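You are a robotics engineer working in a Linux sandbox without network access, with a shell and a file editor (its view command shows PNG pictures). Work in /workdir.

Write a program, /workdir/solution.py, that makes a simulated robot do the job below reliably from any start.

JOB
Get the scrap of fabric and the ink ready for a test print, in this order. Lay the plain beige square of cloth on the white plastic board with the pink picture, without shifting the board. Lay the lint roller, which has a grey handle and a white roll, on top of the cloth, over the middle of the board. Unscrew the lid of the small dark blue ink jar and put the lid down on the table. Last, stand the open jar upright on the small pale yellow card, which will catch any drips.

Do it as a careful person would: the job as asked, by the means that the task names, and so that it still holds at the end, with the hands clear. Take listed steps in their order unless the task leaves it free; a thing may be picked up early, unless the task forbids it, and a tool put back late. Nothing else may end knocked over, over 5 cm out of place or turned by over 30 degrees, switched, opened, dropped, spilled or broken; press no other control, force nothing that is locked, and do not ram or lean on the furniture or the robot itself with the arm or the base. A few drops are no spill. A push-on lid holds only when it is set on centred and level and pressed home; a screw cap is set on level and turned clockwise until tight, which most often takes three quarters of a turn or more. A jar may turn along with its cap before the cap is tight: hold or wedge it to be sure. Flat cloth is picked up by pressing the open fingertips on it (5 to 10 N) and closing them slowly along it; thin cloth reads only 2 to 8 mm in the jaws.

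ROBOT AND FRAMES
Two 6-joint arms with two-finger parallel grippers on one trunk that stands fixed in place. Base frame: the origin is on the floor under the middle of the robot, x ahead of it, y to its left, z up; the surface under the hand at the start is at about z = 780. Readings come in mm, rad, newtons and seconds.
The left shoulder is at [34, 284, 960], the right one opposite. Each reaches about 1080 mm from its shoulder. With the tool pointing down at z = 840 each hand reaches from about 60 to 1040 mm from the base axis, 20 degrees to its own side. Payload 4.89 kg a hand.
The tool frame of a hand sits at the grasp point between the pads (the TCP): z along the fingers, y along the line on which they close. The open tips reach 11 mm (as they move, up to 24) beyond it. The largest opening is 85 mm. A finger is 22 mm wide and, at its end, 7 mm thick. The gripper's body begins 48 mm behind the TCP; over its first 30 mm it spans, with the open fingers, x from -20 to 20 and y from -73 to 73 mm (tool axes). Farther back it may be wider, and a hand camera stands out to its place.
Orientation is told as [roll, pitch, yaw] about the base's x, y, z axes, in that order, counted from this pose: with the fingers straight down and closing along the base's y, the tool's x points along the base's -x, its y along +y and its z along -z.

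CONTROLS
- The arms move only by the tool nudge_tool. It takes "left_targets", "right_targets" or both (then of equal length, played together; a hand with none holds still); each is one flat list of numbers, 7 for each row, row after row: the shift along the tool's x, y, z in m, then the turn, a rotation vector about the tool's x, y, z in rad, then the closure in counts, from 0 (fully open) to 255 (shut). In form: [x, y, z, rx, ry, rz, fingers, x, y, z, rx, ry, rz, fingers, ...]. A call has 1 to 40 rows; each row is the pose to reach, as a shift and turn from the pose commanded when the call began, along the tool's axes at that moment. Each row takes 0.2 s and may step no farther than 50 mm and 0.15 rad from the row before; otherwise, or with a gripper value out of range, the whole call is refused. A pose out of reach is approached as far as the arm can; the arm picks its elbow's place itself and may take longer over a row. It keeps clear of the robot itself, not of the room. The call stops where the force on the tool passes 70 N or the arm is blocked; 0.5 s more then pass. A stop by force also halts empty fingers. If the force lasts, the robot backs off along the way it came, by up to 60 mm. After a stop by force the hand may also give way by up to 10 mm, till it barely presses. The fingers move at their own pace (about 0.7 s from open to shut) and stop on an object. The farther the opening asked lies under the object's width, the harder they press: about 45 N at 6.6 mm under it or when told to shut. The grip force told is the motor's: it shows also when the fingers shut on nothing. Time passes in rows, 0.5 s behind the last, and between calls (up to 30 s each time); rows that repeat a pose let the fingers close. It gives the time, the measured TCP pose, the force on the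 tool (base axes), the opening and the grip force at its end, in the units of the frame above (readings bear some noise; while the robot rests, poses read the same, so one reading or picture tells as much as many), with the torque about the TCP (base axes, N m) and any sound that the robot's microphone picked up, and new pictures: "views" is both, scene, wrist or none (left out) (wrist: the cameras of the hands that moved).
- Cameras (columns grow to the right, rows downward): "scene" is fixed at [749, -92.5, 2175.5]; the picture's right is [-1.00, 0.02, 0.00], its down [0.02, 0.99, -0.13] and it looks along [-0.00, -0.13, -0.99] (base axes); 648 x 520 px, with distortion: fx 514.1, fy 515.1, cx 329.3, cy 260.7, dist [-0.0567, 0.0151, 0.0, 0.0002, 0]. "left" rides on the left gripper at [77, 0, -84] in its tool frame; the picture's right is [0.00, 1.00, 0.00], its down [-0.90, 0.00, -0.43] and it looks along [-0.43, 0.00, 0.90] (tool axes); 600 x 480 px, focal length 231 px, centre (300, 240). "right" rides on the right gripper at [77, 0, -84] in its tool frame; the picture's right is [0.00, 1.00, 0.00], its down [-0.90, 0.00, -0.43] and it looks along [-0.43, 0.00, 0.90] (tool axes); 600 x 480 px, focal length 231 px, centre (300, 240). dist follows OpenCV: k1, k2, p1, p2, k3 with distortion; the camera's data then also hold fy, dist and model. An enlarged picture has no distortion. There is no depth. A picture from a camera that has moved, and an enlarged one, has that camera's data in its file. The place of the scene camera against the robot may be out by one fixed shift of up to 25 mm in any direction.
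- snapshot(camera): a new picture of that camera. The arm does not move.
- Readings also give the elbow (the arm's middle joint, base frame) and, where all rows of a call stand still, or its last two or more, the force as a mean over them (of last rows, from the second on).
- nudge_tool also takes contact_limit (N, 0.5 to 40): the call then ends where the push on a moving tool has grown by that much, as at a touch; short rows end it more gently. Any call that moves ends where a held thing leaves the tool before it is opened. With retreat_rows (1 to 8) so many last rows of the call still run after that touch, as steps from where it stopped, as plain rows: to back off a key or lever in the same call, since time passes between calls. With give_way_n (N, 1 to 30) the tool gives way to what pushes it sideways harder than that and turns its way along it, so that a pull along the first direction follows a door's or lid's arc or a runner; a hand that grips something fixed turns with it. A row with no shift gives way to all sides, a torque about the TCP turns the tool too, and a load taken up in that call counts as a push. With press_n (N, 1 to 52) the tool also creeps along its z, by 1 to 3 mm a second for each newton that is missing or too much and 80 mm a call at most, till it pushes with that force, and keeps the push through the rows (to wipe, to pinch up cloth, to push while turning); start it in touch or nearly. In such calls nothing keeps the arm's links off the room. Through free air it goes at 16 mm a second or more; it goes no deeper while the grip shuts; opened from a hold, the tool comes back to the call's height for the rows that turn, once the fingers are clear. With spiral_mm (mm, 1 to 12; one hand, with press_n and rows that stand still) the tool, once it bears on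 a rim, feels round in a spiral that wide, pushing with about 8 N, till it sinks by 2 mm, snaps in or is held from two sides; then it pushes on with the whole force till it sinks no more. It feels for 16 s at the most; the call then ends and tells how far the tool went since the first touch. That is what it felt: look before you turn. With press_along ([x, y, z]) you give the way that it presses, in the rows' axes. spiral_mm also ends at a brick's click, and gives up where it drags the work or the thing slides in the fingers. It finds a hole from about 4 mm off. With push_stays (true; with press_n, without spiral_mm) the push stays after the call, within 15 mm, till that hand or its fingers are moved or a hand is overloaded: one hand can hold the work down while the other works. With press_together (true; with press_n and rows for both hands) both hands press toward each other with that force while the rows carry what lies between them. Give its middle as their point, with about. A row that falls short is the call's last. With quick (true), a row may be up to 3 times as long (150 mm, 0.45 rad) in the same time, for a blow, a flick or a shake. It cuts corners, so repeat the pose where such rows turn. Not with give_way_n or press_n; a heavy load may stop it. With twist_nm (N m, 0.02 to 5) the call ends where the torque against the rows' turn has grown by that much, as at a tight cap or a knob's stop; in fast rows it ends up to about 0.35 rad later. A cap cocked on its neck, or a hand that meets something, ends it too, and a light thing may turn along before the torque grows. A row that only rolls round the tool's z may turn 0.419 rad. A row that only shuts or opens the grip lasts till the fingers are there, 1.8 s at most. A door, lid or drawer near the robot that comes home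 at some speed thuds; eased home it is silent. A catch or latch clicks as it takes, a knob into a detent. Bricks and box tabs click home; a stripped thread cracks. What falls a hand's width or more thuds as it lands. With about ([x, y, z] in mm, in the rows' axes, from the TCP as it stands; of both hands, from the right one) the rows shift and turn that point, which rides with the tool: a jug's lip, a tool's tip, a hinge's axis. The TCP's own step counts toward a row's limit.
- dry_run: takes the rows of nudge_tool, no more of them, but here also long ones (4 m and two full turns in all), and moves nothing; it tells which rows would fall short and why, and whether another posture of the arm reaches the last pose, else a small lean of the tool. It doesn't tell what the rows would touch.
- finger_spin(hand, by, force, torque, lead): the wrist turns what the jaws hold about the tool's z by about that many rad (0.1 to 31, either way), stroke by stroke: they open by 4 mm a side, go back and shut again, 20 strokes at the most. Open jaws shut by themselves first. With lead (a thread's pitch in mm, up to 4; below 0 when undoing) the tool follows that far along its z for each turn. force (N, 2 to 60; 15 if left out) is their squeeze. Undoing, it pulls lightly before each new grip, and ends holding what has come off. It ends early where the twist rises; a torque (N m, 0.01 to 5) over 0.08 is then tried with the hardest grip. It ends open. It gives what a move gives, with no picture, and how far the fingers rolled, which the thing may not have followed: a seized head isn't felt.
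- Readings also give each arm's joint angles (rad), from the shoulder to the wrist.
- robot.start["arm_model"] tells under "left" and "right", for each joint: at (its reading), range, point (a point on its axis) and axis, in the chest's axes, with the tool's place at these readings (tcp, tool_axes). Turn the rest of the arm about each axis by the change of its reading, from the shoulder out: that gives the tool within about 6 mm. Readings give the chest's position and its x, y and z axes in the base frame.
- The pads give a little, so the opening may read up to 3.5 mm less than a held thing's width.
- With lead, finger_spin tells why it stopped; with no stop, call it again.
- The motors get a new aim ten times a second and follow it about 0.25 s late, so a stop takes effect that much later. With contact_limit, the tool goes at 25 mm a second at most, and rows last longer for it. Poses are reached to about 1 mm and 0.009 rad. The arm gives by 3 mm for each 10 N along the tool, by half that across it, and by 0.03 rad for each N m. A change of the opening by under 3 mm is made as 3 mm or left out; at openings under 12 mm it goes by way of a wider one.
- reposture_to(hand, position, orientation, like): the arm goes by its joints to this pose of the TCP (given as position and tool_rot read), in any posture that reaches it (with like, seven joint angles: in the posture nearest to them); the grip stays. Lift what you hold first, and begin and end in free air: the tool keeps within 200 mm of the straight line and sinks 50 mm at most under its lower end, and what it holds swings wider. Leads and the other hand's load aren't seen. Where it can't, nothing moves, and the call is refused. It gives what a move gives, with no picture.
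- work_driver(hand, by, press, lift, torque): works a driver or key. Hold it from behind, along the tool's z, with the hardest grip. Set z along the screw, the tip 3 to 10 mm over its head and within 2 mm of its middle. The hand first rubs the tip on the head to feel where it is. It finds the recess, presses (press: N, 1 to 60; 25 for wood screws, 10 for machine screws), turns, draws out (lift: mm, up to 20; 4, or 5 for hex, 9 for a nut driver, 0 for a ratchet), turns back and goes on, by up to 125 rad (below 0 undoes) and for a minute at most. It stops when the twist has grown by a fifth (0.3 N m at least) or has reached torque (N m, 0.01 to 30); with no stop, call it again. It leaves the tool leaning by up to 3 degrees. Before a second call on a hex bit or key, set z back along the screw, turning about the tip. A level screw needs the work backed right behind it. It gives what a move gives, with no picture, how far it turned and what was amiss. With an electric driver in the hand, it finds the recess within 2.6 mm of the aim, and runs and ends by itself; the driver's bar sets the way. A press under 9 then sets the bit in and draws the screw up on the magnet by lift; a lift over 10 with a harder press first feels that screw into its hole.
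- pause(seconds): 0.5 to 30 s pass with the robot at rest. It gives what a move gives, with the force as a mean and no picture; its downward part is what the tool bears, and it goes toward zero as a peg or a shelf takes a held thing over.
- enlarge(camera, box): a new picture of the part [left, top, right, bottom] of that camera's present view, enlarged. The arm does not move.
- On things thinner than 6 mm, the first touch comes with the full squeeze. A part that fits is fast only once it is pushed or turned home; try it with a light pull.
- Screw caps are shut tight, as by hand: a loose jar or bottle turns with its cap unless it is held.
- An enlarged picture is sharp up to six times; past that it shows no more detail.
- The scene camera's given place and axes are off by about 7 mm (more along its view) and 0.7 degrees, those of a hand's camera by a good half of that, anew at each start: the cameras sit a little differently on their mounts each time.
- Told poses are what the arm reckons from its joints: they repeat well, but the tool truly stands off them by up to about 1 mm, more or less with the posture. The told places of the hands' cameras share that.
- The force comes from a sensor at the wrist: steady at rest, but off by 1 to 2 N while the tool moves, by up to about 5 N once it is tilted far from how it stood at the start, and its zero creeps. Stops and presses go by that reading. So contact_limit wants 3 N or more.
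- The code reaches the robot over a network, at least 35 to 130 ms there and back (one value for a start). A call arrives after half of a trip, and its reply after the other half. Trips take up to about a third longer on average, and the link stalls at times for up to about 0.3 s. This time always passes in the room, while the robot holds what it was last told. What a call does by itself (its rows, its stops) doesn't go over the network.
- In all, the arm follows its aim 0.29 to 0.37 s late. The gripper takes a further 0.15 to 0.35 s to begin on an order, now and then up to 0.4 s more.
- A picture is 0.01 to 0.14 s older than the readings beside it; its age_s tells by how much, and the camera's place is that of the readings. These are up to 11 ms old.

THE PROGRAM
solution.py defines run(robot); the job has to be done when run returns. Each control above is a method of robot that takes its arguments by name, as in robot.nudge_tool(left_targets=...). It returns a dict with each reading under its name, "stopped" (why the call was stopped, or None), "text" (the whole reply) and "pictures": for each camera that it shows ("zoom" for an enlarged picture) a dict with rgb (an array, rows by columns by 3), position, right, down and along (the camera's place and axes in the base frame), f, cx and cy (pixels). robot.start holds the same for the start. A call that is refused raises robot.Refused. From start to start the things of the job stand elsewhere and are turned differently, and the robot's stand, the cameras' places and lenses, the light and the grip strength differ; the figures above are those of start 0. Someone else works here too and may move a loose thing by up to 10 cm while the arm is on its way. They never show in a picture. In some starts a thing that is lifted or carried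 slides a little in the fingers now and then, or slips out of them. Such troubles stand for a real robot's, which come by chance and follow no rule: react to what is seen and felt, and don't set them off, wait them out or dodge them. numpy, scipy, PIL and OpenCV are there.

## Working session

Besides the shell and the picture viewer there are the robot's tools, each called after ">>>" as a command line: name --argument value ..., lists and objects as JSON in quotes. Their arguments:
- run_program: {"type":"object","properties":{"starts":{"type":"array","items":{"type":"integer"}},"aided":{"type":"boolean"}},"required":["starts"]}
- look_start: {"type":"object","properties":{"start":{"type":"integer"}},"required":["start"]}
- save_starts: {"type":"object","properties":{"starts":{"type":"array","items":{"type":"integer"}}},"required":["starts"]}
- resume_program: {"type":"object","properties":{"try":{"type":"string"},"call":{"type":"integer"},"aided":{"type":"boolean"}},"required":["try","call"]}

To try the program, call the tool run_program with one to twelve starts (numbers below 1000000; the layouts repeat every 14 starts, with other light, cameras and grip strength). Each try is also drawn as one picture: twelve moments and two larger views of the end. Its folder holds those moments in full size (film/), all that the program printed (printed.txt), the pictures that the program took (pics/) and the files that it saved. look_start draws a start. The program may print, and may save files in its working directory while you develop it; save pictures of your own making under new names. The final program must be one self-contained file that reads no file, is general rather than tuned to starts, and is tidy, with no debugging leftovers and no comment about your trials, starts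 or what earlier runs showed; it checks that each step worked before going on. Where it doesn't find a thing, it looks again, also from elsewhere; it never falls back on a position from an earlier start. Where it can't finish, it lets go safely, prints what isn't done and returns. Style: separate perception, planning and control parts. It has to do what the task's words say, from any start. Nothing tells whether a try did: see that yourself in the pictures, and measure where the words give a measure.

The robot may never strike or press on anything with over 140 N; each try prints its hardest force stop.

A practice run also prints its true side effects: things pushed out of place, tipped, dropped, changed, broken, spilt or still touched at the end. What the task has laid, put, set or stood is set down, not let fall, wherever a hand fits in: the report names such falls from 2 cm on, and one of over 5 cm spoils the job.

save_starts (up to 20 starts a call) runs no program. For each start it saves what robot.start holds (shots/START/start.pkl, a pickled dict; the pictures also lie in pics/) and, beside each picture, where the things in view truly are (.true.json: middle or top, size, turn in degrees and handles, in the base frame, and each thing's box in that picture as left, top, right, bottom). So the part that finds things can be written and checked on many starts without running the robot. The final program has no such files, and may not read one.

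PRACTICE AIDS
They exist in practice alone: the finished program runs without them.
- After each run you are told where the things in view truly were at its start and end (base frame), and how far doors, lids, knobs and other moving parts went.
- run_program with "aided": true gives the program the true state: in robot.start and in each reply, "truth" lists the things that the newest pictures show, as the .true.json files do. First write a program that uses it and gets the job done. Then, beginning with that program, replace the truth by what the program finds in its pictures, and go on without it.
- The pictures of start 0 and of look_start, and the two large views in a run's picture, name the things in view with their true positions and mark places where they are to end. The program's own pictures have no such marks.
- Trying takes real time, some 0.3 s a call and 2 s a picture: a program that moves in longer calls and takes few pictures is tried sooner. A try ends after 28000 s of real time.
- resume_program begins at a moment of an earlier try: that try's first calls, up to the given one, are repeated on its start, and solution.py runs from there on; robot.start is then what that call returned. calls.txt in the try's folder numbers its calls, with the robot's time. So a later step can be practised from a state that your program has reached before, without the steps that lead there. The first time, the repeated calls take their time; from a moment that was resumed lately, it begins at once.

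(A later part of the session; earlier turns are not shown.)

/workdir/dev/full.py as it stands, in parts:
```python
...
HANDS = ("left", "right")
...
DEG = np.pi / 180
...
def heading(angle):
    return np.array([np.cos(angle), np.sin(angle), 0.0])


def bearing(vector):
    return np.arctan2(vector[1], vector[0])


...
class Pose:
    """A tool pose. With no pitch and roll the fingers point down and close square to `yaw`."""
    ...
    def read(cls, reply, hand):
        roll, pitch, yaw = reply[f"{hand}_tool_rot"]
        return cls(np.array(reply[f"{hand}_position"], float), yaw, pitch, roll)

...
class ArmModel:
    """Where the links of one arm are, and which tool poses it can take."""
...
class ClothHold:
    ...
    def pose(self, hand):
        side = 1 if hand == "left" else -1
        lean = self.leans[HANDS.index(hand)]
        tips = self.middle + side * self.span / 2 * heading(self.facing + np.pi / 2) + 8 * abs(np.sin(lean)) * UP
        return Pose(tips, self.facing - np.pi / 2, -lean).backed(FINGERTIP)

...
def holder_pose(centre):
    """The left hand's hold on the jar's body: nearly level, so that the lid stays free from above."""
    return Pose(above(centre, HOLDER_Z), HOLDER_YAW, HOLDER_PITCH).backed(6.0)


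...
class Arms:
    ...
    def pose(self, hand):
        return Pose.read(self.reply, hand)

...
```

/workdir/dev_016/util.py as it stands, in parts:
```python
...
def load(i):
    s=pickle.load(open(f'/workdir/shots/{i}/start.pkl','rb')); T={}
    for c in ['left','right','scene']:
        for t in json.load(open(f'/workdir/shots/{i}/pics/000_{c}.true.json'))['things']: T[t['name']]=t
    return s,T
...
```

```bash
cd /workdir/dev; cat p4_job.py; cat dbg.py
```

```text
# ----------------------------------------------------------------- the job

class Lookout:
    """Keeps track of where the things are, and looks again, from elsewhere, when one is not there."""
    VIEW_DISTANCE = {"cloth": 470.0, "board": 470.0, "card": 340.0, "roller": 320.0, "jar": 300.0, "lid": 300.0}
    SEARCH_SPOTS = [np.array([x, y, 0.0]) for x, y in product((550.0, 900.0), (-330.0, -50.0, 230.0))]

    def __init__(self, arms):
        self.arms = arms
        self.places = dict.fromkeys(SHAPES)
        self.pictures = []

    def forget_pictures(self):
        self.pictures = []

    def take(self, camera):
        self.pictures.append(self.arms.picture(camera))
        return self.pictures[-1]

    def overview(self):
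        self.arms.park(*HANDS)
        return self.take("scene")

    def take_stock(self, names):
        scene = self.overview()
        for name in names:
            self.places[name] = find(name, [scene])

    def look_at(self, point, distance):
        """A picture of this point from the hand that gets over it best, or None if neither does."""
        poses = {hand: camera_pose(self.arms.models[hand], point, distance) for hand in HANDS}
        costs = {hand: 1000 * abs(pose.pitch) + flat_distance(pose.point, self.arms.pose(hand).point)
                 for hand, pose in poses.items() if pose}
        if not costs:
            return None
        hand = min(costs, key=costs.get)
        self.arms.park(*(other for other in HANDS if other != hand))
        if np.linalg.norm(poses[hand].point - self.arms.pose(hand).point) > 25:
            self.arms.travel({hand: poses[hand]})
        return self.take(hand)

    def locate(self, name):
        """The thing's place, from a close picture that shows it well."""
        ruled_out = [self.places["jar"].centre] if name == "lid" else []
        for guess in self._guesses(name, ruled_out):
            thing = self._close_look(name, guess, ruled_out)
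            if thing:
                self.places[name] = thing
                return thing
            ruled_out.append(guess)
        raise Setback(f"the {name} was not found")

    def _guesses(self, name, ruled_out):
        if self.places[name]:
            yield self.places[name].centre
        scene = self.overview()
        for _ in range(2):
            thing = find(name, [scene], ruled_out=ruled_out)
            if thing:
                yield thing.centre
        for spot in self.SEARCH_SPOTS:
            picture = self.look_at(spot, 450.0)
            thing = picture and find(name, [picture], spot, 300.0, ruled_out)
            if thing:
                yield thing.centre

    def _close_look(self, name, guess, ruled_out):
        thing = None
        for _ in range(3):
            picture = self.look_at(guess, self.VIEW_DISTANCE[name])
            thing = picture and find(name, [picture], guess, 150.0, ruled_out)
            if not thing or flat_distance(thing.centre, guess) < 50:
                break
            guess = thing.centre
        return thing

    def confirm(self, name, cameras):
        """Look once more from where the hands are; it is a setback if the thing is no longer in its place."""
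        before = self.places[name]
        thing = find(name, [self.take(camera) for camera in cameras], before.centre, 130.0, least_fit=0.35)
        self.places[name] = thing or before
        period = SHAPES[name].period
        turned = thing and period and abs(wrap(thing.yaw - before.yaw, period)) > 8 * DEG
        if not thing or turned or flat_distance(thing.centre, before.centre) > 22:
            raise Setback(f"the {name} is no longer where it was")
        return thing

    def obstacles(self, but=None, classes=("solid",)):
        """Points of all that may stand up from the table, leaving out the named thing."""
        points = patches(self.pictures, classes)
        if "bright" not in classes:
            points = outside_board(points, self.places["board"])
        if self.places["roller"] and but != "roller":
            points = np.vstack([points, np.linspace(*roller_ends(self.places["roller"]), 12)[:, :2]])
        if but:
            thing = self.places[but]
            line = roller_ends(thing) if but == "roller" else (thing.centre, thing.centre)
            points = points[distances_to_line(points, *line) > (72.0 if but == "jar" else 40.0)]
        return points


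class Job:
    """The steps of the job. Each begins by looking, so that it can be begun again after a setback."""
    ATTEMPTS = 10

    def __init__(self, robot):
        self.failures = (Setback, robot.Refused)
        self.models = {hand: ArmModel(robot.start, hand) for hand in HANDS}
        self.arms = Arms(robot, self.models)
        self.lookout = Lookout(self.arms)
        self.cleared_area = None
        self.lid_was_turned = False
        self.set_down = set()

    def run(self):
        """Go through the steps, then once more to see that each still holds."""
        steps = [("lay the cloth on the board", self.cloth_is_laid, self.lay_cloth),
                 ("lay the roller on the cloth", self.roller_is_laid, self.lay_roller),
                 ("unscrew the lid and put it down", self.lid_is_off, self.take_lid_off),
                 ("stand the jar on the card", self.jar_is_on_card, self.stand_jar_on_card)]
        with suppress(*self.failures):
            self.lookout.take_stock(("cloth", "board", "roller", "jar", "card"))
        undone = self.work_through(steps) or self.work_through(steps)
        with suppress(*self.failures):
            self.arms.park(*HANDS)
        print("Not done: " + "; ".join(undone) if undone else "The job is done.")

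    def work_through(self, steps):
        """The names of the steps that remain undone."""
        for number, step in enumerate(steps):
            if not self.accomplish(*step):
                return [name for name, _, _ in steps[number:]]
        return []

    def accomplish(self, name, is_done, act):
        for attempt in range(self.ATTEMPTS + 1):
            try:
                self.lookout.forget_pictures()
                if is_done():
                    return True
                if attempt < self.ATTEMPTS:
                    act()
            except self.failures as setback:
                print(f"Setback ({name}): {setback}")
                with suppress(*self.failures):
                    self.arms.let_go()
        return False

    # The cloth

    def cloth_is_laid(self):
        board, cloth = self.lookout.locate("board"), self.lookout.locate("cloth")
        along, across, _ = np.abs((cloth.centre - board.centre) @ turn(UP * board.yaw))
        return along < 55 and across < 35 and abs(wrap(cloth.yaw - board.yaw, np.pi / 2)) < 15 * DEG

    def lay_cloth(self):
        lookout = self.lookout
        if "roller" in self.set_down:
            raise Setback("the cloth cannot be laid anew under the roller")
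        obstacles = lookout.obstacles()
        target = plan_laying(self.models, lookout.places["board"])
        hold = lifted(self.pinch_cloth())
        self.carry_cloth([hold], 32.0)
        for _ in range(3):
            hanging, ahead, *down = draping(replace(target, span=hold.span))
            rise = carry_height(obstacles, hold.edge(), hanging.edge(), 30.0) - LOW_CARRY
            over = [stage.moved(0, HANGING_Z + rise) for stage in (hold, hanging)] if rise else []
            self.carry_cloth([*over, hanging], 32.0)
            hold = hanging
            lookout.places["cloth"] = Thing(target.middle, target.facing)
            with suppress(Setback):
                lookout.confirm("board", HANDS)
                break
            with suppress(Setback):
                target = plan_laying(self.models, lookout.places["board"])
        self.carry_cloth([ahead], 18.0, smooth=False)
        self.carry_cloth(down, 4.0, smooth=False)
        self.spread_and_release(down[-1])

    def pinch_cloth(self):
        arms, lookout = self.arms, self.lookout
        hold = plan_pinch(self.models, lookout.places["cloth"])
        arms.travel(hold.moved(0, TABLE_Z + HOVER).poses(), PINCH_OPENING)
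        lookout.confirm("cloth", HANDS)
        hold = fit_pinch_to_edges(hold, dict(zip(HANDS, lookout.pictures[-2:])))
        arms.go({hand: [pose] for hand, pose in hold.moved(0, TABLE_Z + 30).poses().items()})
        arms.reach_in(hold.moved(0, TABLE_Z + 6).poses())
        lookout.confirm("cloth", HANDS)
        arms.set_jaws(HANDS, *[PINCH_OPENING] * 5, press_n=7.0)
        arms.set_jaws(HANDS, *np.linspace(PINCH_OPENING, 14.0, 8)[1:], SHUT, press_n=7.0)
        self.check_cloth_is_held()
        self.cleared_area = self.cleared_area or lookout.places["cloth"]
        hold = replace(hold, span=hold.span - CLOTH_SLACK)
        self.carry_cloth([hold.moved(-5, TABLE_Z + 30)], 10.0, smooth=False)
        return hold

    def check_cloth_is_held(self):
        if not all(self.arms.holds(hand, "cloth") for hand in HANDS):
            raise Setback("the cloth is not in both hands")

    def carry_cloth(self, holds, step, smooth=True):
        self.arms.go({hand: [hold.pose(hand) for hold in holds] for hand in HANDS}, step=step, smooth=smooth)
        self.check_cloth_is_held()

    def spread_and_release(self, hold):
        """Undo the pinch: the inner fingers stay put while the outer ones stroke the fold flat."""
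        arms = self.arms
        stages = [(hold.moved(share * PINCH_OPENING / 2, hold.middle[2] - 2 * share), share * PINCH_OPENING)
                  for share in np.linspace(0, 1, 9)[1:]]
        arms.play({hand: [(stage.pose(hand), opening) for stage, opening in stages] for hand in HANDS})
        arms.move({hand: [arms.pose(hand).shifted(50 * UP)] for hand in HANDS}, step=15.0)

    # Things that one hand moves

    def approach(self, name, transfer):
        """Go to just above a thing and take a last look; that gives the pose in which to take it."""
        arms, lookout, hand = self.arms, self.lookout, transfer.hand
        arms.park(*(other for other in HANDS if other != hand))
        before = lookout.places[name]
        arms.travel({hand: transfer.pick.backed(HOVER)}, transfer.opening)
        thing = lookout.confirm(name, [hand])
        return self.models[hand].drawn_in(transfer.pick.shifted(thing.centre - before.centre), ArmModel.LEAST_MARGIN)

    def pick_up(self, name, transfer):
        arms, hand, pick = self.arms, transfer.hand, self.approach(name, transfer)
        arms.go({hand: [pick.backed(70.0)]})
        arms.reach_in({hand: pick})
        arms.grip(hand, name)

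    def carry(self, name, transfer, height, **guard):
        """Lift what the hand holds, take it over its place and set it down there."""
        arms, hand = self.arms, transfer.hand
        width, start, thing = arms.width(hand), arms.pose(hand), self.lookout.places[name]
        legs = [(start.shifted(height * UP), {"step": 12.0}),
                (transfer.place.shifted(height * UP), {"step": 22.0, **guard})]
        if height > LOW_CARRY:
            legs.append((transfer.place.shifted(LOW_CARRY * UP), {"step": 20.0}))
        self.set_down.discard(name)
        try:
            for goal, options in legs:
                arms.go({hand: [self.models[hand].drawn_in(goal)]}, smooth=True, **options)
                self.check_grip(name, hand, width)
            arms.touch_down([hand], LOW_CARRY + 8)
            self.check_grip(name, hand, width)
        finally:
            swing = arms.pose(hand).yaw - start.yaw
            centre = arms.pose(hand).point + turn(UP * swing) @ (thing.centre - start.point)
            self.lookout.places[name] = Thing(above(centre, 0.0), thing.yaw + swing)
        arms.release(hand)
        self.set_down.add(name)

    def check_grip(self, name, hand, width):
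        if self.arms.width(hand) < width - 2:
            raise Setback(f"the {name} slipped")

    def move_upright(self, name, goal, grip_z, place_yaw=None):
        """Move the jar or the lid, slowly and ready to stop if it slips and drags."""
        start, obstacles = self.lookout.places[name].centre, self.lookout.obstacles(but=name)
        transfer = plan_upright(self.models, start, goal, grip_z, obstacles, place_yaw)
        height = carry_height(obstacles, [start] * 2, [goal] * 2, JAR_RADIUS + 30)
        self.pick_up(name, transfer)
        self.carry(name, transfer, height, contact_limit=4.0)

    # The roller

    def roller_is_laid(self):
        board, roller = self.lookout.locate("board"), self.lookout.locate("roller")
        return "roller" in self.set_down and flat_distance(roller.centre, board.centre) < 35

    def lay_roller(self):
        lookout = self.lookout
        roller, board, obstacles = lookout.places["roller"], lookout.places["board"], lookout.obstacles(but="roller")
        transfer = plan_roller(self.models, roller, board.centre, obstacles)
        if transfer is None:
            self.draw_roller_nearer(plan_roller_drag(self.models, roller, obstacles))
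            return
        laid = Thing(board.centre, roller.yaw + transfer.place.yaw - transfer.pick.yaw)
        height = carry_height(obstacles, roller_ends(roller), roller_ends(laid), ROLL_RADIUS + 10)
        self.pick_up("roller", transfer)
        self.carry("roller", transfer, max(height, ROLLER_CARRY))

    def draw_roller_nearer(self, drag):
        arms, hand = self.arms, drag.hand
        between_views = drag.pick.toward(self.approach("roller", drag), 0.5)
        arms.go({hand: [between_views.shifted(LOW_CARRY * UP)]}, step=20.0, opening=ASTRIDE_OPENING)
        arms.touch_down([hand], 2 * LOW_CARRY)
        arms.drag(hand, drag.place.point - drag.pick.point)
        arms.go({hand: [arms.pose(hand).shifted(2 * LOW_CARRY * UP)]}, step=10.0)

    # The jar and its lid

    def jar_looks_open(self):
        jar = self.lookout.locate("jar")
        return self.lid_was_turned and jar_is_open(self.lookout.pictures[-1], jar)

    def lid_is_off(self):
        return "lid" in self.set_down and bool(self.jar_looks_open() or self.lookout.locate("lid"))

    def take_lid_off(self):
        """Open the jar where the cloth has left room for two hands; a lid that has fallen is taken up again."""
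        lookout, is_open = self.lookout, self.jar_looks_open()
        area = self.cleared_area or lookout.places["jar"]
        if is_open:
            lookout.locate("lid")
        lookout.look_at(area.centre, 400.0)
        occupied = lookout.obstacles(but="lid" if is_open else "jar", classes=("solid", "bright"))
        jar_spot = lookout.places["jar"].centre if is_open else plan_jar_spot(occupied, area)
        lid_spot = plan_lid_spot(occupied, area, jar_spot, lookout.places["card"])
        if is_open:
            self.move_upright("lid", lid_spot, FALLEN_LID_GRIP_Z)
        else:
            self.move_upright("jar", jar_spot, JAR_GRIP_Z, HOLDER_YAW - np.pi / 2)
            self.hold_jar(jar_spot)
            self.unscrew(jar_spot)
            self.put_lid_down(lid_spot)
            self.arms.release("left")

    def hold_jar(self, spot):
        arms, hold = self.arms, holder_pose(spot)
        arms.travel({"right": Pose(above(spot - 60 * heading(HOLDER_YAW), TRAVEL_Z + 30), HOLDER_YAW)})
        arms.travel({"left": hold.backed(HOVER).at_height(TRAVEL_Z)})
        arms.go({"left": [hold.backed(HOVER), hold.backed(60.0)]}, step=25.0)
        self.lookout.confirm("jar", ["right"])
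        arms.reach_in({"left": hold}, limit=8.0)
        arms.grip("left", "jar")
        self.lookout.places["jar"] = Thing(spot)

    def unscrew(self, spot):
        """Turn the lid in short strokes, which keep clear of the other hand, until a light pull meets nothing."""
        arms, loose = self.arms, 2 * LID_RADIUS + 14
        seat = Pose(above(spot, LID_GRIP_Z), HOLDER_YAW - STROKE / 2)
        arms.go({"right": [seat.at_height(TRAVEL_Z), seat.backed(25.0)]}, opening=loose)
        arms.reach_in({"right": seat})
        self.lid_was_turned = True
        for count in range(16):
            arms.grip("right", "lid")
            gripping = arms.pose("right")
            arms.go({"right": [Pose(gripping.point + STROKE_RISE * UP, seat.yaw + STROKE)]})
            axis = arms.pose("right").point
            if count >= 4 and self.lid_comes_away():
                return
            arms.set_jaws(["right"], loose)
            seat = replace(seat, point=above(axis, LID_GRIP_Z + STROKE_RISE * min(count + 1, 6)))
            arms.go({"right": [seat]})
        raise Setback("the lid does not come off")

    def lid_comes_away(self):
        arms = self.arms
        before = arms.lifting_force("right")
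        stopped = arms.move({"right": [arms.pose("right").shifted(12 * UP)]}, step=1.5, contact_limit=9.0)
        if not arms.holds("right", "lid"):
            raise Setback("the lid slipped")
        return not stopped and min(before, 0.0) - arms.lifting_force("right") < 4.0

    def put_lid_down(self, spot):
        arms = self.arms
        width, clear = arms.width("right"), arms.pose("right").at_height(LID_GRIP_Z + LID_HEIGHT + 10)
        over = replace(clear, point=above(spot, clear.point[2]))
        try:
            arms.go({"right": [clear]}, step=6.0, contact_limit=9.0)
            arms.go({"right": [over, over.at_height(TABLE_Z + FINGERTIP + 25)]}, step=25.0, smooth=True)
            arms.touch_down(["right"], 32.0)
            self.check_grip("lid", "right", width)
        finally:
            self.lookout.places["lid"] = Thing(above(arms.pose("right").point, 0.0))
        arms.release("right")
        self.set_down.add("lid")

    def jar_is_on_card(self):
        card, jar = self.lookout.locate("card"), self.lookout.locate("jar")
        offset = np.abs((jar.centre - card.centre) @ turn(UP * card.yaw))[:2]
        return "jar" in self.set_down and bool(np.all(offset < np.array(CARD_SIZE) / 2 - JAR_RADIUS - 3))

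    def stand_jar_on_card(self):
        self.move_upright("jar", self.lookout.places["card"].centre, JAR_GRIP_Z)


def run(robot):
    Job(robot).run()


# ---- development shim
import pickle, traceback
class _Spy:
    def __init__(s, r): s.r = r; s.start = r.start; s.Refused = r.Refused; s.n = 0; s.log = open('log.txt', 'w'); s.truth = {}; s.pics = []; s.last = r.start
    def __getattr__(s, k):
        def f(**kw):
            s.n += 1
            rep = getattr(s.r, k)(**kw)
            for t in rep.get('truth') or []: s.truth[t['name']] = t
            who = [fr.name for fr in traceback.extract_stack()[:-1] if fr.name not in ('play', 'move', 'go', 'run', 'accomplish', '<module>', '<listcomp>')][-3:]
            if k == 'snapshot':
                s.pics.append((s.n, kw['camera'], {**s.last, **rep}))
                print(s.n, 'snap', kw['camera'], '/'.join(who), file=s.log)
            else:
                s.last = rep
                o = {a: b for a, b in kw.items() if 'targets' not in a}
                line = f"{s.n} t={rep['clock']} {'/'.join(who)} {o or ''}"
                for h in HANDS:
                    if h + '_targets' in kw:
                        line += f" |{h[0]} {rep[h+'_position']} rpy{np.degrees(rep[h+'_tool_rot']).round().astype(int).tolist()} F{rep[h+'_ft_force']} w{rep[h+'_width']} g{rep[h+'_gripper_force']}"
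                extra = [l for l in rep['text'].split('\n') if not l.startswith(('left_', 'right_', 'clock', 'chest')) and 'joints allow' not in l]
                print(line, extra or '', file=s.log)
            s.log.flush()
            return rep
        return f
_find = find
_TN = {'cloth': 'calico square', 'board': 'plastic board', 'card': 'swatch card', 'roller': 'lint roller', 'jar': 'ink jar', 'lid': 'ink jar lid'}
def find(name, pictures, *a, **k):
    t = _find(name, pictures, *a, **k); T = _spy.truth.get(_TN[name])
    print('      find', name, [p.camera for p in pictures], t and (t.centre[:2].round(1).tolist(), round(float(np.degrees(t.yaw)), 1), round(t.fit, 2), round(t.seen, 2)), T and ('TRUE', T['centre'], T.get('yaw'), T.get('tilt'), T.get('lies_open')), file=_spy.log)
    return t
def run(robot):
    global _spy
    _spy = _Spy(robot)
    try: Job(_spy).run()
    finally:
        for n, c, rep in _spy.pics:
            p = rep['pictures'][c]; rep['pictures'] = {c: {**p, 'rgb': cv2.imencode('.png', p['rgb'])[1]}}
        pickle.dump((robot.start['arm_model'], _spy.pics), open('pics.pkl', 'wb'))
```

```bash
cd /workdir/dev; cat p1_perception.py; cat /tmp/x.py; cat lg.sh; cat t_cover.py
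```

```text
# -------------------------------------------------------------- perception

TABLE_MIDDLE, TABLE_REACH = np.array([800.0, -70.0, 0.0]), 560.0
WORK_AREA = (280.0, -700.0, 1300.0, 560.0)


@dataclass(frozen=True)
class Thing:
    """Something found on the table; `fit` is 1 where the pictures match it wholly."""
    centre: np.ndarray
    yaw: float = 0.0
    fit: float = 0.0
    seen: float = 0.0


def ramp(value, zero, one):
    return np.clip((value - zero) / (one - zero), 0, 1)


class Picture:
    """A camera picture, with the parts that the robot hides and the colour of the table in it."""

    def __init__(self, camera, reply, models):
        self.camera = camera
        self.data = reply["pictures"][camera]
        self.position = np.asarray(self.data["position"], float)
        self.rgb = cv2.GaussianBlur(np.asarray(self.data["rgb"], np.float32), (0, 0), 0.7)
        self.clear = np.ones(self.rgb.shape[:2], np.uint8)
        for hand in HANDS:
            pose = Pose.read(reply, hand)
            if hand == camera:
                self._hide_own_gripper(pose, reply[f"{hand}_width"])
            else:
                self._hide_arm(pose, models[hand].joints(reply))
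        self.table_colour = self._table_colour()

    def project(self, points):
        """Pixel places of points, and their depths."""
        data = self.data
        rays = np.asarray(points, float) - self.position
        depth = rays @ data["along"]
        x, y = (rays @ data[axis] / np.maximum(depth, 1.0) for axis in ("right", "down"))
        k1, k2, p1, p2, k3 = data.get("dist", np.zeros(5))
        r2 = np.minimum(x * x + y * y, 4.0)
        gain = 1 + r2 * (k1 + r2 * (k2 + r2 * k3))
        x, y = (x * gain + 2 * p1 * x * y + p2 * (r2 + 2 * x * x), y * gain + 2 * p2 * x * y + p1 * (r2 + 2 * y * y))
        pixels = np.stack([data["cx"] + data["f"] * x, data["cy"] + data.get("fy", data["f"]) * y], -1)
        return np.clip(pixels - 0.5, -1e4, 1e4), depth

    def sample(self, points):
        """Colours at a grid of points, and how well each is seen (0 where it is not)."""
        pixels, depth = self.project(points)
        pixels = pixels.astype(np.float32)
        colours = cv2.remap(self.rgb, pixels, None, cv2.INTER_LINEAR, borderMode=cv2.BORDER_REPLICATE)
        clear = cv2.remap(self.clear, pixels, None, cv2.INTER_NEAREST) * (depth > 1)
        rays = self.position - points
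        distance = np.linalg.norm(rays, axis=-1)
        steepness = rays[..., 2] / distance
        return colours, (clear * (steepness > 0.35) * steepness * self.data["f"] / distance).astype(np.float32)

    def _hide_arm(self, pose, joints):
        along, out = pose.axes[:, 2], pose.axes[:, 1]
        wrist = joints[-1] - 100 * along
        chain = [joints[0], joints[1], joints[3], joints[4], joints[5], wrist, joints[-1]]
        links = [(a, b, 80.0) for a, b in zip(chain[:-2], chain[1:-1])]
        links += [(wrist, pose.point - 80 * along, 55.0), (joints[-1], pose.point + pose.axes @ CAMERA_MOUNT, 35.0)]
        links += [(pose.point - 70 * along + 40 * side * out, pose.point + 10 * along + 35 * side * out, 38.0)
                  for side in (-1, 1)]
        for start, end, radius in links:
            pixels, depths = self.project(np.linspace(start, end, 14))
            for pixel, depth in zip(pixels, depths):
                if depth > radius:
                    slant = 1 + np.sum((pixel - [self.data["cx"], self.data["cy"]]) ** 2) / self.data["f"] ** 2
                    size = self.data["f"] * (radius + 12) / depth * np.sqrt(min(slant, 3.0))
                    cv2.circle(self.clear, tuple(int(v) for v in pixel), int(size), 0, -1)

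    def _hide_own_gripper(self, pose, opening):
        half = opening / 2
        blocks = [((half - 3, half + 13), (-22, 27), 14), ((half - 14, half + 34), (-50, -8), 22),
                  ((0, 78), (-80, -44), 24)]
        for (ys, zs, thickness), side in product(blocks, (-1, 1)):
            corners = np.array([(x, side * y, z) for x, y, z in product((-thickness, thickness), ys, zs)])
            pixels, _ = self.project(pose.point + corners @ pose.axes.T)
            cv2.fillConvexPoly(self.clear, cv2.convexHull(pixels.astype(np.int32)), 0)

    def _table_colour(self):
        """The bare table is the mottled part of the picture."""
        colours, quality = self.sample(grid(WORK_AREA, 4.0, TABLE_Z))
        level = np.log(colours.mean(-1) + 10)
        detail = np.abs(level - cv2.medianBlur(level, 5))
        mottle = ramp(cv2.medianBlur(detail, 5), 0.008, 0.025) * (quality > 0)
        table = colours[mottle > 0.5] if np.sum(mottle > 0.5) > 50 else self.rgb.reshape(-1, 3)
        return np.maximum(np.median(table, axis=0), 1.0)


def grid(area, cell, z):
    """Points of a level grid; x runs along its columns and y down its rows."""
    x, y = np.meshgrid(np.arange(area[0], area[2], cell), np.arange(area[1], area[3], cell))
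    return np.stack([x, y, np.full_like(x, z)], -1)


def surroundings(centre, radius):
    return centre[0] - radius, centre[1] - radius, centre[0] + radius, centre[1] + radius


def colour_classes(colours, table_colour):
    """How much each colour belongs to each class, judged against the table's colour."""
    red, green, blue = np.moveaxis(np.log((colours + 4) / (table_colour + 4)), -1, 0)
    yellowness, redness, level = green - blue, red - green, np.exp(green)
    glare = ramp(colours[..., 1], 244, 253)
    bright = np.maximum(ramp(level, 1.3, 1.6), glare)
    neutral = ramp(yellowness, -0.055, -0.105)
    washed_out = ramp(colours[..., 2], 225, 245) * glare
    pink = ramp(redness, 0.03, 0.12) * ramp(np.exp(red), 1.4, 1.7) * ramp(yellowness, 0.0, -0.1)
    magenta = ramp(redness, 0.6, 0.9)
    white = np.maximum(ramp(level, 1.5, 1.9), glare) * neutral
    ink = ramp(-yellowness, 0.35, 0.55) * ramp(redness, 0.0, -0.15)
    dark = np.maximum(ink, ramp(yellowness, -0.05, -0.11) * ramp(level, 1.15, 0.95) * ramp(redness, 0.2, 0.1))
    grey = ramp(yellowness, -0.06, -0.12) * ramp(level, 0.8, 1.0) * ramp(level, 2.3, 2.0) * (1 - pink) * (1 - glare)
    wood = ramp(redness, 0.08, 0.14) * ramp(yellowness, 0.06, 0.14)
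    return {
        "beige": bright * (1 - neutral) * ramp(redness, 0.12, 0.06) * ramp(yellowness, 0.25, 0.15),
        "yellow": bright * np.maximum(ramp(yellowness, -0.06, 0.0), 0.7 * washed_out),
        "board": np.maximum(white, pink) * (1 - magenta),
        "white": np.maximum(ramp(white * (1 - pink), 0.1, 0.7), 0.5 * grey),
        "grey": grey,
        "dark": dark,
        "ink": ink,
        "bright": bright,
        "solid": np.maximum.reduce([dark, grey * ramp(level, 1.95, 1.8), wood]),
    }


class TopView:
    """Pictures merged into maps of the colour classes on a level plane."""

    def __init__(self, pictures, area, cell, height=0.0):
        self.cell = cell
        self.points = grid(area, cell, TABLE_Z + height)
        samples = [(picture, *picture.sample(self.points)) for picture in pictures]
        total = sum(quality ** 4 for _, _, quality in samples)
        self.known = (total > 0).astype(np.float32)
        self.maps = {}
        for picture, colours, quality in samples:
            share = quality ** 4 / np.maximum(total, 1e-20)
            for name, value in colour_classes(colours, picture.table_colour).items():
                self.maps[name] = self.maps.get(name, 0) + (share * value).astype(np.float32)

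    def distance_to(self, place):
        return np.linalg.norm(self.points[..., :2] - place[:2], axis=-1)

    def blots(self, name, margin):
        """The broad areas of a colour class, with their gaps closed and a margin round them."""
        area = (self.maps[name] > 0.5).astype(np.uint8)
        for growth in np.array([-6.0, 6.0 + 45.0, margin - 45.0]) / self.cell:
            distance = cv2.distanceTransform(1 - area if growth > 0 else area, cv2.DIST_L2, 5)
            area = (distance <= growth if growth > 0 else distance > -growth).astype(np.uint8)
        return area.astype(np.float32)


@dataclass(frozen=True)
class Shape:
    """What a thing looks like.

    Each part is (colour class, corners of a convex body in the thing's own frame, width of a rim free of that class);
    a part with no class may have any colour.
    It is matched on the level plane at `height`, and looks the same after a turn by `period` (0 if it is round).
    What may lie on it is told as (colour class, width of the shadow round that).
    """
    parts: tuple
    period: float = 0.0
    height: float = 0.0
    covered_by: tuple = ()

    @property
    def is_flat(self):
        return self.height < 5.0

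    def outlines(self, yaw, eye):
        """The parts' outlines on the plane, as seen from `eye`, which is told from the thing's foot."""
        for _, corners, _ in self.parts:
            corners = corners @ turn(UP * yaw).T
            spread = (eye[2] - self.height) / np.maximum(eye[2] - corners[:, 2:], eye[2] / 3)
            yield cv2.convexHull((eye[:2] + (corners[:, :2] - eye[:2]) * spread).astype(np.float32))[:, 0]

    def radius(self, yaws, eye):
        return 16.0 + max(np.linalg.norm(outline, axis=1).max() for yaw in yaws for outline in self.outlines(yaw, eye))

    def stencils(self, yaw, eye, cell, radius):
        """For each part its colour class, its inside and its rim; a part hides those listed after it."""
        half = int(np.ceil(radius / cell))
        free = np.ones((2 * half + 1,) * 2, np.float32)
        for (name, _, rim), outline in zip(self.parts, self.outlines(yaw, eye)):
            corners = [np.round((outline / cell + half) * 16).astype(np.int32)]
            inside = cv2.fillPoly(np.zeros(free.shape, np.uint8), corners, 255, cv2.LINE_AA, 4)
            around = cv2.polylines(inside.copy(), corners, True, 255, max(1, int(2 * rim / cell)), cv2.LINE_AA, 4)
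            if name:
                yield name, free * inside / 255, free * (around.astype(np.float32) - inside) / 255
            free = free * (255 - inside) / 255


def sheet(length, width, z):
    return np.array([(x * length / 2, y * width / 2, z) for x, y in product((-1, 1), repeat=2)])


def standing(*rings):
    """A round body from its (height, radius) rings."""
    return np.array([radius * heading(a) + z * UP for z, radius in rings for a in np.arange(0, 360, 15) * DEG])


def lying(*rings):
    """A round body on the roller's axis, from its (place along the axis, radius) rings."""
    return standing(*rings)[:, ::-1] + ROLL_RADIUS * UP


SHAPES = {
    "cloth": Shape((("beige", sheet(CLOTH_SIDE, CLOTH_SIDE, 1.0), 15.0),), np.pi / 2, 1.0, ("white", 10.0)),
    "board": Shape((("board", sheet(*BOARD_SIZE, BOARD_THICKNESS), 15.0),), np.pi, BOARD_THICKNESS, ("beige", 2.0)),
    "card": Shape((("yellow", sheet(*CARD_SIZE, 1.0), 15.0),), np.pi, 1.0, ("dark", 20.0)),
    "roller": Shape(((None, lying((0.0, ROLL_RADIUS), (2.0, ROLL_RADIUS)), 0.0),
                     ("white", lying((1.0, ROLL_RADIUS), (1.0 + ROLL_LENGTH, ROLL_RADIUS)), 10.0),
                     ("grey", lying((-108.0, 9.0), (-65.0, HANDLE_RADIUS), (0.0, 10.0)), 6.0)), 2 * np.pi, ROLL_RADIUS),
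    "jar": Shape((("dark", standing((0.0, JAR_RADIUS), (JAR_SHOULDER, JAR_RADIUS), (JAR_HEIGHT, LID_RADIUS)), 12.0),),
                 0.0, JAR_HEIGHT / 2),
    "lid": Shape((("dark", standing((0.0, LID_RADIUS), (LID_HEIGHT, LID_RADIUS)), 10.0),), 0.0, LID_HEIGHT / 2),
}
OPEN_JAR = replace(SHAPES["jar"], parts=(("dark", standing((0.0, 28.5), (55.0, 28.5), (78.0, 23.5)), 12.0),))


def correlate(image, kernel):
    return cv2.filter2D(image, -1, kernel, borderType=cv2.BORDER_CONSTANT)


def match(pictures, shape, near, reach, cell, yaws, ruled_out=()):
    """The best place and turn of a shape within `reach` of `near`."""
    eye = pictures[0].position - above(near, TABLE_Z)
    radius = shape.radius(yaws, eye)
    view = TopView(pictures, surroundings(near, reach + radius), cell, shape.height)
    allowed = np.abs(view.points - near)[..., :2].max(axis=-1) <= reach
    for place in ruled_out:
        allowed &= view.distance_to(place) > 50.0
    telling = view.known * (1 - view.blots(*shape.covered_by)) if shape.covered_by else view.known
    votes = {name: (2 * view.maps[name] - 1) * telling for name, _, _ in shape.parts if name}
    best = None
    for yaw in yaws:
        stencils = list(shape.stencils(yaw, eye, cell, radius))
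        score = sum(correlate(votes[name], inside) - correlate(view.maps[name], rim) for name, inside, rim in stencils)
        spot = np.unravel_index(np.argmax(np.where(allowed, score, -np.inf)), score.shape)
        if best is None or score[spot] > best[0]:
            best = score[spot], spot, yaw, sum(inside for _, inside, _ in stencils)
    score, spot, yaw, footprint = best
    seen = correlate(telling, footprint)[spot]
    return Thing(above(view.points[spot], 0.0), yaw, float(score / max(seen, 1.0)), float(seen / footprint.sum()))


def fits(pictures, shape, near, reach, ruled_out):
    """The likeliest places of a shape: each is searched for coarsely, then refined with its outline from there."""
    size = max(np.linalg.norm(corners[:, :2], axis=1).max() for _, corners, _ in shape.parts)
    cell = float(np.clip(size / 30, 2.0 if reach < 200 else 4.0, 6.0))
    ruled_out = list(ruled_out)

    def turns(middle, spread, step):
        return middle + np.arange(-spread, spread + 1e-3, step) if shape.period else [0.0]

    for _ in range(1 if shape.is_flat else 3):
        thing = match(pictures, shape, near, reach, cell, turns(0.0, shape.period / 2, 5 * DEG), ruled_out)
        ruled_out.append(thing.centre)
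        if not shape.is_flat:
            thing = match(pictures, shape, thing.centre, 30.0, cell, turns(thing.yaw, 20 * DEG, 4 * DEG))
        thing = match(pictures, shape, thing.centre, 3 * cell, cell / 3, turns(thing.yaw, 4 * DEG, 0.8 * DEG))
        yield thing
        if thing.fit * thing.seen > 0.7:
            return


def find(name, pictures, near=TABLE_MIDDLE, reach=TABLE_REACH, ruled_out=(), least_fit=0.5):
    """The named thing as these pictures show it, or None."""
    shapes = [SHAPES[name], OPEN_JAR] if name == "jar" else [SHAPES[name]]
    groups = [pictures] if shapes[0].is_flat else [[picture] for picture in pictures]
    least_seen = 0.12 if name == "board" else 0.3
    things = [thing for group, shape in product(groups, shapes) for thing in fits(group, shape, near, reach, ruled_out)
              if thing.fit > least_fit and thing.seen > least_seen]
    return max(things, key=lambda thing: thing.fit * np.sqrt(thing.seen), default=None)


def jar_is_open(picture, jar):
    """An open jar shows its blue mouth where a shut one shows the grey lid."""
    view = TopView([picture], surroundings(jar.centre, LID_RADIUS), 1.0, JAR_HEIGHT - 2)
    mouth = (view.distance_to(jar.centre) < LID_RADIUS - 7) & (view.known > 0)
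    return mouth.any() and view.maps["ink"][mouth].mean() > 0.4


def cloth_edge(picture, point, outward):
    """How far past `point`, which lies about on the cloth's edge, the cloth really ends."""
    steps, band = np.arange(-35.0, 20.0), np.arange(-8.0, 9.0, 2.0)
    points = above(point, TABLE_Z + 1) + steps[:, None, None] * outward + band[None, :, None] * np.cross(UP, outward)
    colours, quality = picture.sample(points)
    profile = np.log(colours.mean(axis=1) + 4)
    differs = np.abs(profile - np.median(profile[:15], axis=0)).max(axis=1) > 0.16
    edge = np.argmax(differs & (steps > -20))
    return steps[edge] if differs[edge] and steps[edge] > -20 and quality[:edge + 1].all() else 0.0


def patches(pictures, names):
    """The (x, y) points of all patches of these colour classes that are too broad to be paint stains."""
    view = TopView(pictures, WORK_AREA, 4.0)
    marked = cv2.blur(sum(view.maps[name] for name in names), (2, 2)) > 0.6
    disc = cv2.getStructuringElement(cv2.MORPH_ELLIPSE, (5, 5))
    broad = cv2.morphologyEx(marked.astype(np.uint8), cv2.MORPH_OPEN, disc)
    return view.points[broad > 0][:, :2]

import sys; sys.path.insert(0,'/workdir/dev')
exec(open('/workdir/dev/full.py').read())
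from util import load
none=np.zeros((0,2))
d=lambda *a: np.degrees(a).round().astype(int).tolist()
for i in range(14):
  s,T=load(i); M={h:ArmModel(s,h) for h in HANDS}
  r0=Thing(above(T['lint roller']['centre'],0),np.radians(T['lint roller']['yaw'])); b=above(T['plastic board']['centre'],0)
  p=plan_roller(M,r0,b,none); print(i,'nominal',p.hand,round((p.pick.point-r0.centre)@heading(r0.yaw)),d(p.pick.yaw,p.pick.pitch,p.pick.roll),round(p.pick.axes[:,1]@heading(r0.yaw),2))
  for dist,a,dy in product((100,70),(-45,-20,0,20,45,70),(-10,0,10)):
    r=Thing(r0.centre+dist*heading(a*DEG),r0.yaw+dy*DEG)
    p=plan_roller(M,r,b,none)
    if p: continue
    try:
        p=plan_roller_drag(M,r,none); print('  ',i,dist,a,dy,'drag',p.hand,round((p.pick.point-r.centre)@heading(r.yaw)),round(p.pick.point[2]),d(p.pick.yaw,p.pick.roll),round(p.pick.axes[:,1]@heading(r.yaw),2),round(M[p.hand].posture(p.pick)[0]-M[p.hand].length), bool(plan_roller(M,Thing(r.centre+p.place.point-p.pick.point,r.yaw),b,none)))
    except Setback: print('  ',i,dist,a,dy,'FAIL')
#!/bin/bash
# lg.sh run from to
awk -v a=$2 -v b=$3 '/^[0-9]/{n=$1} n>=a && n<=b' /workdir/runs/$1/log.txt | grep -v " snap " | sed -E 's/_run_code\///; s/\{.*\}//; s/\[.stopped in row ([0-9]+)[^:]*: (.{24}).*/STOP\1 \2/; s/, /,/g' | cut -c1-${4:-210}
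exec(open('/workdir/dev/full.py').read())
from util import load
import sys,time
none=np.zeros((0,2))
d=lambda *a: np.degrees(a).round().astype(int).tolist()
for i in map(int,sys.argv[1:]):
    s,T=load(i); M={h:ArmModel(s,h) for h in HANDS}
    r0=Thing(above(T['lint roller']['centre'],0),np.radians(T['lint roller']['yaw'])); b=above(T['plastic board']['centre'],0)
    print(i,r0.centre[:2],d(r0.yaw))
    for dist,a,dy in [(100,0,0),(100,45,0),(100,-45,0),(100,10,25),(100,10,-25),(60,0,0)]:
        r=Thing(r0.centre+dist*heading(a*DEG),r0.yaw+dy*DEG); t0=time.time()
        try:
            p=plan_roller(M,r,b,none); out=(p.hand,round((p.pick.point-r.centre)@heading(r.yaw)),d(p.pick.yaw,p.pick.pitch,p.pick.roll,p.place.yaw))
        except Setback as e: out='FAIL'
        print('    ',dist,a,dy,out,round(time.time()-t0,1))
```

```bash
cd /workdir; ls runs | tail -8; ls runs/025_start499999 runs/025_start499999/film; cat runs/025_start499999/printed.txt | head -40; dev/lg.sh 025_start499999 1 45 260
```

```text
020_start500007
020_start500008
020_start500009
021_start499999
022_start499999
023_start499999
024_start499999
025_start499999
runs/025_start499999:
calls.txt
film
film.png
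log.txt
pics
pics.pkl
printed.txt
solution.py

runs/025_start499999/film:
00_92s.png
01_118s.png
02_150s.png
03_201s.png
04_254s.png
05_303s.png
06_386s.png
07_456s.png
08_567s.png
09_682s.png
10_758s.png
11_850s.png
Setback (lay the roller on the cloth): stopped in row 7 (left hand): the arm was blocked (forearm on something outside); the commanded pose is now the measured one
Setback (lay the roller on the cloth): stopped in row 7 (left hand): the arm was blocked (forearm on something outside); the commanded pose is now the measured one
Setback (lay the roller on the cloth): stopped in row 7 (left hand): the arm was blocked (forearm on something outside); the commanded pose is now the measured one
Setback (lay the roller on the cloth): stopped in row 7 (left hand): the arm was blocked (forearm on something outside); the commanded pose is now the measured one
Setback (lay the roller on the cloth): stopped in row 3 (left hand): the arm was blocked (forearm on something outside); the commanded pose is now the measured one
Setback (lay the roller on the cloth): stopped in row 18 (left hand): the arm was blocked (forearm on something outside); the commanded pose is now the measured one
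Setback (unscrew the lid and put it down): the jar slipped
Setback (stand the jar on the card): the card was not found
Setback (stand the jar on the card): the jar slipped
Setback (stand the jar on the card): stopped in row 7 (left hand): the force on the tool changed by as much as was asked; the commanded pose now lies on the row's line, as far along as the tool got
Setback (stand the jar on the card): the card was not found
Setback (stand the jar on the card): the card was not found
The job is done.
1 t=103.3 overview/park/travel  |r [400.1,-680.3,1020.0] rpy[0,0,0] F[-0.3,-0.2,0.6] w84.7 g0.0 
      find cloth ['scene'] ([547.5,-148.5],-3.2,0.94,0.83) ('TRUE',[555.0,-171.0,783.0],None,None,0.99)
      find board ['scene'] ([563.2,-140.8],-0.8,0.92,0.32) ('TRUE',[560.0,-162.0,781.0],-91.0,0,None)
      find roller ['scene'] ([1173.6,-103.1],155.8,0.8,1.0) ('TRUE',[1169.0,-121.0,806.0],156.0,0,None)
      find jar ['scene'] ([767.2,85.2],0.0,0.82,1.0) ('TRUE',[760.0,69.0,819.0],-90.0,0,None)
      find card ['scene'] ([830.2,242.9],60.8,0.7,1.0) ('TRUE',[823.0,220.0,781.0],-119.0,0,None)
3 t=111.7 _close_look/look_at/travel  |r [586.4,-126.7,1163.8] rpy[0,0,29] F[0.2,0.0,0.6] w84.7 g0.0 
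      find board ['right'] ([554.3,-165.7],-0.8,0.89,0.3) ('TRUE',[560.0,-162.0,781.0],-91.0,0,None)
      find cloth ['right'] ([539.0,-175.0],-3.2,0.92,0.86) ('TRUE',[555.0,-171.0,783.0],None,None,0.99)
6 t=114.6 _close_look/look_at/travel  |r [579.1,-152.8,1163.6] rpy[0,0,27] F[0.0,0.5,0.8] w84.7 g0.0 
      find board ['right'] ([553.5,-166.5],-0.8,0.89,0.31) ('TRUE',[560.0,-162.0,781.0],-91.0,0,None)
8 t=118.4 _close_look/look_at/travel  |r [1027.9,-148.4,964.9] rpy[0,-50,16] F[-0.1,-0.4,2.1] w84.7 g0.1 
      find roller ['right'] ([1161.9,-122.0],153.2,0.63,1.0) ('TRUE',[1169.0,-121.0,806.0],156.0,0,None)
10 t=129.9 draw_roller_nearer/approach/travel  |r [1005.8,-111.7,939.5] rpy[-19,43,157] F[0.0,-0.5,1.7] w84.7 g0.1 
11 t=131.3 draw_roller_nearer/approach/travel  |r [1002.2,-110.3,910.9] rpy[-20,50,168] F[0.3,-0.1,2.1] w84.7 g0.0 
      find roller ['right'] ([1176.4,-119.5],155.8,0.81,1.0) ('TRUE',[1169.0,-121.0,806.0],156.0,0,None)
13 t=133.8 work_through/lay_roller/draw_roller_nearer  |r [1082.2,-91.0,867.8] rpy[-20,50,168] F[-0.2,-0.9,2.4] w29.9 g0.0 
14 t=136.1 lay_roller/draw_roller_nearer/touch_down  |r [1082.4,-91.7,853.0] rpy[-20,50,168] F[0.2,-0.8,3.4] w29.9 g0.0 STOP9 the force on the tool ch
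15 t=141.0 lay_roller/draw_roller_nearer/drag  |r [1011.0,-55.4,848.2] rpy[-21,50,167] F[2.2,-1.1,7.5] w29.9 g0.0 
16 t=142.5 work_through/lay_roller/draw_roller_nearer  |r [1010.7,-55.2,879.9] rpy[-20,50,168] F[-0.4,-0.6,1.1] w29.9 g0.0 
17 t=149.8 _close_look/look_at/travel  |r [578.9,-153.2,1164.1] rpy[0,0,27] F[0.0,0.1,0.1] w85.3 g0.1 
      find board ['right'] ([554.7,-167.3],-0.8,0.9,0.31) ('TRUE',[560.0,-162.0,781.0],-91.0,0,None)
19 t=153.8 _close_look/look_at/travel  |r [1030.6,-158.6,965.5] rpy[0,-50,15] F[0.1,-0.2,1.6] w85.3 g0.0 
      find roller ['right'] ([1097.4,-98.6],146.6,0.73,1.0) ('TRUE',[1106.0,-95.0,806.0],148.0,18,None)
21 t=156.9 _close_look/look_at/travel  |r [985.1,-133.2,987.0] rpy[0,-40,17] F[-0.2,-0.4,1.1] w85.3 g0.0 
      find roller ['right'] ([1097.0,-97.8],146.6,0.75,1.0) ('TRUE',[1106.0,-95.0,806.0],148.0,18,None)
23 t=162.6 approach/park/travel  |r [399.2,-679.0,1020.9] rpy[0,0,0] F[0.2,0.8,0.2] w85.3 g0.1 
24 t=169.7 draw_roller_nearer/approach/travel  |l [955.9,-15.5,910.7] rpy[-20,50,124] F[-1.8,-2.2,0.3] w85.3 g0.1 
      find roller ['left'] ([1109.2,-103.6],147.4,0.79,1.0) ('TRUE',[1106.0,-95.0,806.0],148.0,18,None)
26 t=172.1 work_through/lay_roller/draw_roller_nearer  |l [1026.4,-54.6,868.2] rpy[-20,50,124] F[-1.9,-2.3,0.3] w29.9 g0.0 
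27 t=176.1 lay_roller/draw_roller_nearer/touch_down  |l [1029.1,-56.6,860.6] rpy[-22,51,122] F[-1.9,-2.1,0.4] w29.9 g0.0 ['the left forearm leant on something,up to 73 N','hardest press of base,trunk or arm so far: 72 N','stops so far: 1','stopped in row 15 (l
28 t=178.0 lay_roller/draw_roller_nearer/drag  |l [1028.4,-55.9,866.8] rpy[-24,52,121] F[-1.9,-2.4,0.6] w29.9 g0.1 ['the left forearm leant on something,up to 81 N','hardest press of base,trunk or arm so far: 80 N','stops so far: 2','stopped in row 7 (left han
29 t=179.4 work_through/let_go/withdraw  |l [958.1,-14.8,920.2] rpy[-24,53,121] F[-1.6,-2.6,0.3] w29.9 g0.0 ['the left forearm leant on something,up to 64 N','hardest press of base,trunk or arm so far: 80 N','stops so far: 2']
30 t=186.5 look_at/park/travel  |l [399.9,600.3,1022.3] rpy[0,0,0] F[0.2,-0.2,0.3] w85.3 g0.1 ['hardest press of base,trunk or arm so far: 80 N','stops so far: 2']
31 t=191.2 _close_look/look_at/travel  |r [579.3,-154.7,1163.1] rpy[0,0,27] F[-0.3,-0.2,-0.4] w85.3 g0.1 ['hardest press of base,trunk or arm so far: 80 N','stops so far: 2']
      find board ['right'] ([553.8,-166.2],-0.8,0.9,0.31) ('TRUE',[560.0,-162.0,781.0],-91.0,0,None)
33 t=195.0 _close_look/look_at/travel  |r [997.1,-138.6,986.9] rpy[0,-40,17] F[0.1,-0.3,1.7] w85.3 g0.1 ['hardest press of base,trunk or arm so far: 80 N','stops so far: 2']
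      find roller ['right'] ([1098.0,-98.0],147.4,0.76,1.0) ('TRUE',[1106.0,-95.0,806.0],148.0,18,None)
35 t=200.7 approach/park/travel  |r [399.3,-678.3,1020.6] rpy[0,0,0] F[-0.2,0.2,-0.2] w85.3 g0.0 ['hardest press of base,trunk or arm so far: 80 N','stops so far: 2']
36 t=208.6 draw_roller_nearer/approach/travel  |l [950.2,-11.7,908.6] rpy[-20,50,123] F[-1.9,-2.3,0.5] w85.3 g0.0 ['hardest press of base,trunk or arm so far: 80 N','stops so far: 2']
      find roller ['left'] ([1111.1,-104.1],147.4,0.77,1.0) ('TRUE',[1106.0,-95.0,806.0],148.0,18,None)
38 t=211.4 work_through/lay_roller/draw_roller_nearer  |l [1022.1,-52.8,868.0] rpy[-20,50,124] F[-2.0,-2.0,0.3] w30.3 g0.0 ['hardest press of base,trunk or arm so far: 80 N','stops so far: 2']
39 t=215.0 lay_roller/draw_roller_nearer/touch_down  |l [1025.3,-53.6,862.1] rpy[-22,52,122] F[-2.3,-2.3,0.3] w30.3 g0.0 ['the left forearm leant on something,up to 77 N','hardest press of base,trunk or arm so far: 80 N','stops so far: 3','stopped in row 15 (l
40 t=216.9 lay_roller/draw_roller_nearer/drag  |l [1027.3,-53.8,868.7] rpy[-24,53,121] F[-2.0,-2.2,0.2] w30.3 g0.0 ['the left forearm leant on something,up to 80 N','hardest press of base,trunk or arm so far: 80 N','stops so far: 4','stopped in row 7 (left han
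41 t=219.2 work_through/let_go/withdraw  |l [956.3,-12.6,920.3] rpy[-23,52,121] F[-1.4,-2.6,0.4] w30.3 g0.0 ['the left forearm leant on something,up to 12 N','hardest press of base,trunk or arm so far: 80 N','stops so far: 4']
42 t=226.3 look_at/park/travel  |l [400.6,600.8,1021.4] rpy[0,0,0] F[0.6,-0.1,0.5] w85.3 g0.0 ['hardest press of base,trunk or arm so far: 80 N','stops so far: 4']
43 t=231.0 _close_look/look_at/travel  |r [578.8,-153.8,1163.6] rpy[0,0,27] F[-0.4,0.0,0.6] w85.3 g0.0 ['hardest press of base,trunk or arm so far: 80 N','stops so far: 4']
      find board ['right'] ([553.0,-167.0],-0.8,0.9,0.31) ('TRUE',[560.0,-162.0,781.0],-91.0,0,None)
45 t=234.8 _close_look/look_at/travel  |r [998.6,-137.0,986.4] rpy[0,-40,17] F[-0.2,0.0,1.6] w85.3 g0.0 ['hardest press of base,trunk or arm so far: 80 N','stops so far: 4']
```

```bash
cd /workdir/dev; cat util.py; cat > /tmp/w1.py <<'EOF'
import sys; sys.path.insert(0,'/workdir/dev')
exec(open('/workdir/dev/full.py').read())
from util import load
s,T=load(499999%14); M={h:ArmModel(s,h) for h in HANDS}
def w1(m,pose):
    axes=pose.axes
    wrist = pose.point - m.tool_length * axes[:, 2] - m.base
    swing = bearing(wrist) - np.arcsin(np.clip(m.offset / np.hypot(*wrist[:2]), -1, 1))
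    across = heading(swing + np.pi / 2)
    link = np.cross(axes[:, 2], across); link /= np.linalg.norm(link)
    return (m.base+wrist).round(), (m.base+wrist - m.wrist_link*link - m.offset*across).round()
print(M['left'].tool_length, M['left'].wrist_link, M['left'].offset, M['right'].offset, M['left'].length)
for h,p,r in [('left',[1029.1,-56.6,860.6],[-22,51,122]),('left',[1026.4,-54.6,868.2],[-20,50,124]),('right',[1082.4,-91.7,853.0],[-20,50,168]),('right',[1011.0,-55.4,848.2],[-21,50,167]),('right',[1027.9,-148.4,964.9],[0,-50,16])]:
    P=Pose(np.array(p),r[2]*DEG,r[1]*DEG,r[0]*DEG); print(h,p,r,w1(M[h],P))
print('holder', w1(M['left'],holder_pose(np.array([600,100,0.]))))
EOF
python3 /tmp/w1.py
```

```text
import pickle, json, numpy as np, cv2
np.set_printoptions(precision=2, suppress=True, linewidth=200)
def load(i):
    s=pickle.load(open(f'/workdir/shots/{i}/start.pkl','rb')); T={}
    for c in ['left','right','scene']:
        for t in json.load(open(f'/workdir/shots/{i}/pics/000_{c}.true.json'))['things']: T[t['name']]=t
    return s,T
def proj(p,P):
    d=np.asarray(P,float)-p['position']; z=d@p['along']; x=d@p['right']/z; y=d@p['down']/z
    if 'dist' in p:
        k1,k2,p1,p2,k3=p['dist']; r=x*x+y*y; g=1+k1*r+k2*r*r+k3*r**3
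        x,y=x*g+2*p1*x*y+p2*(r+2*x*x), y*g+p1*(r+2*y*y)+2*p2*x*y
    return np.stack([p['cx']+p['f']*x,p['cy']+p.get('fy',p['f'])*y],-1)
241.99501 100.0491 -133.99430535977206 134.05714536228564 817.0141685575788
left [1029.1, -56.6, 860.6] [-22, 51, 122] (array([ 860.,   43., 1002.]), array([841., 189., 921.]))
left [1026.4, -54.6, 868.2] [-20, 50, 124] (array([ 860.,   44., 1014.]), array([839., 190., 936.]))
right [1082.4, -91.7, 853.0] [-20, 50, 168] (array([ 895., -136.,  999.]), array([ 858., -279.,  920.]))
right [1011.0, -55.4, 848.2] [-21, 50, 167] (array([ 823., -101.,  993.]), array([ 795., -245.,  913.]))
right [1027.9, -148.4, 964.9] [0, -50, 16] (array([ 850., -200., 1120.]), array([ 800., -340., 1044.]))
holder (array([642., 336., 879.]), array([558., 463., 949.]))
```

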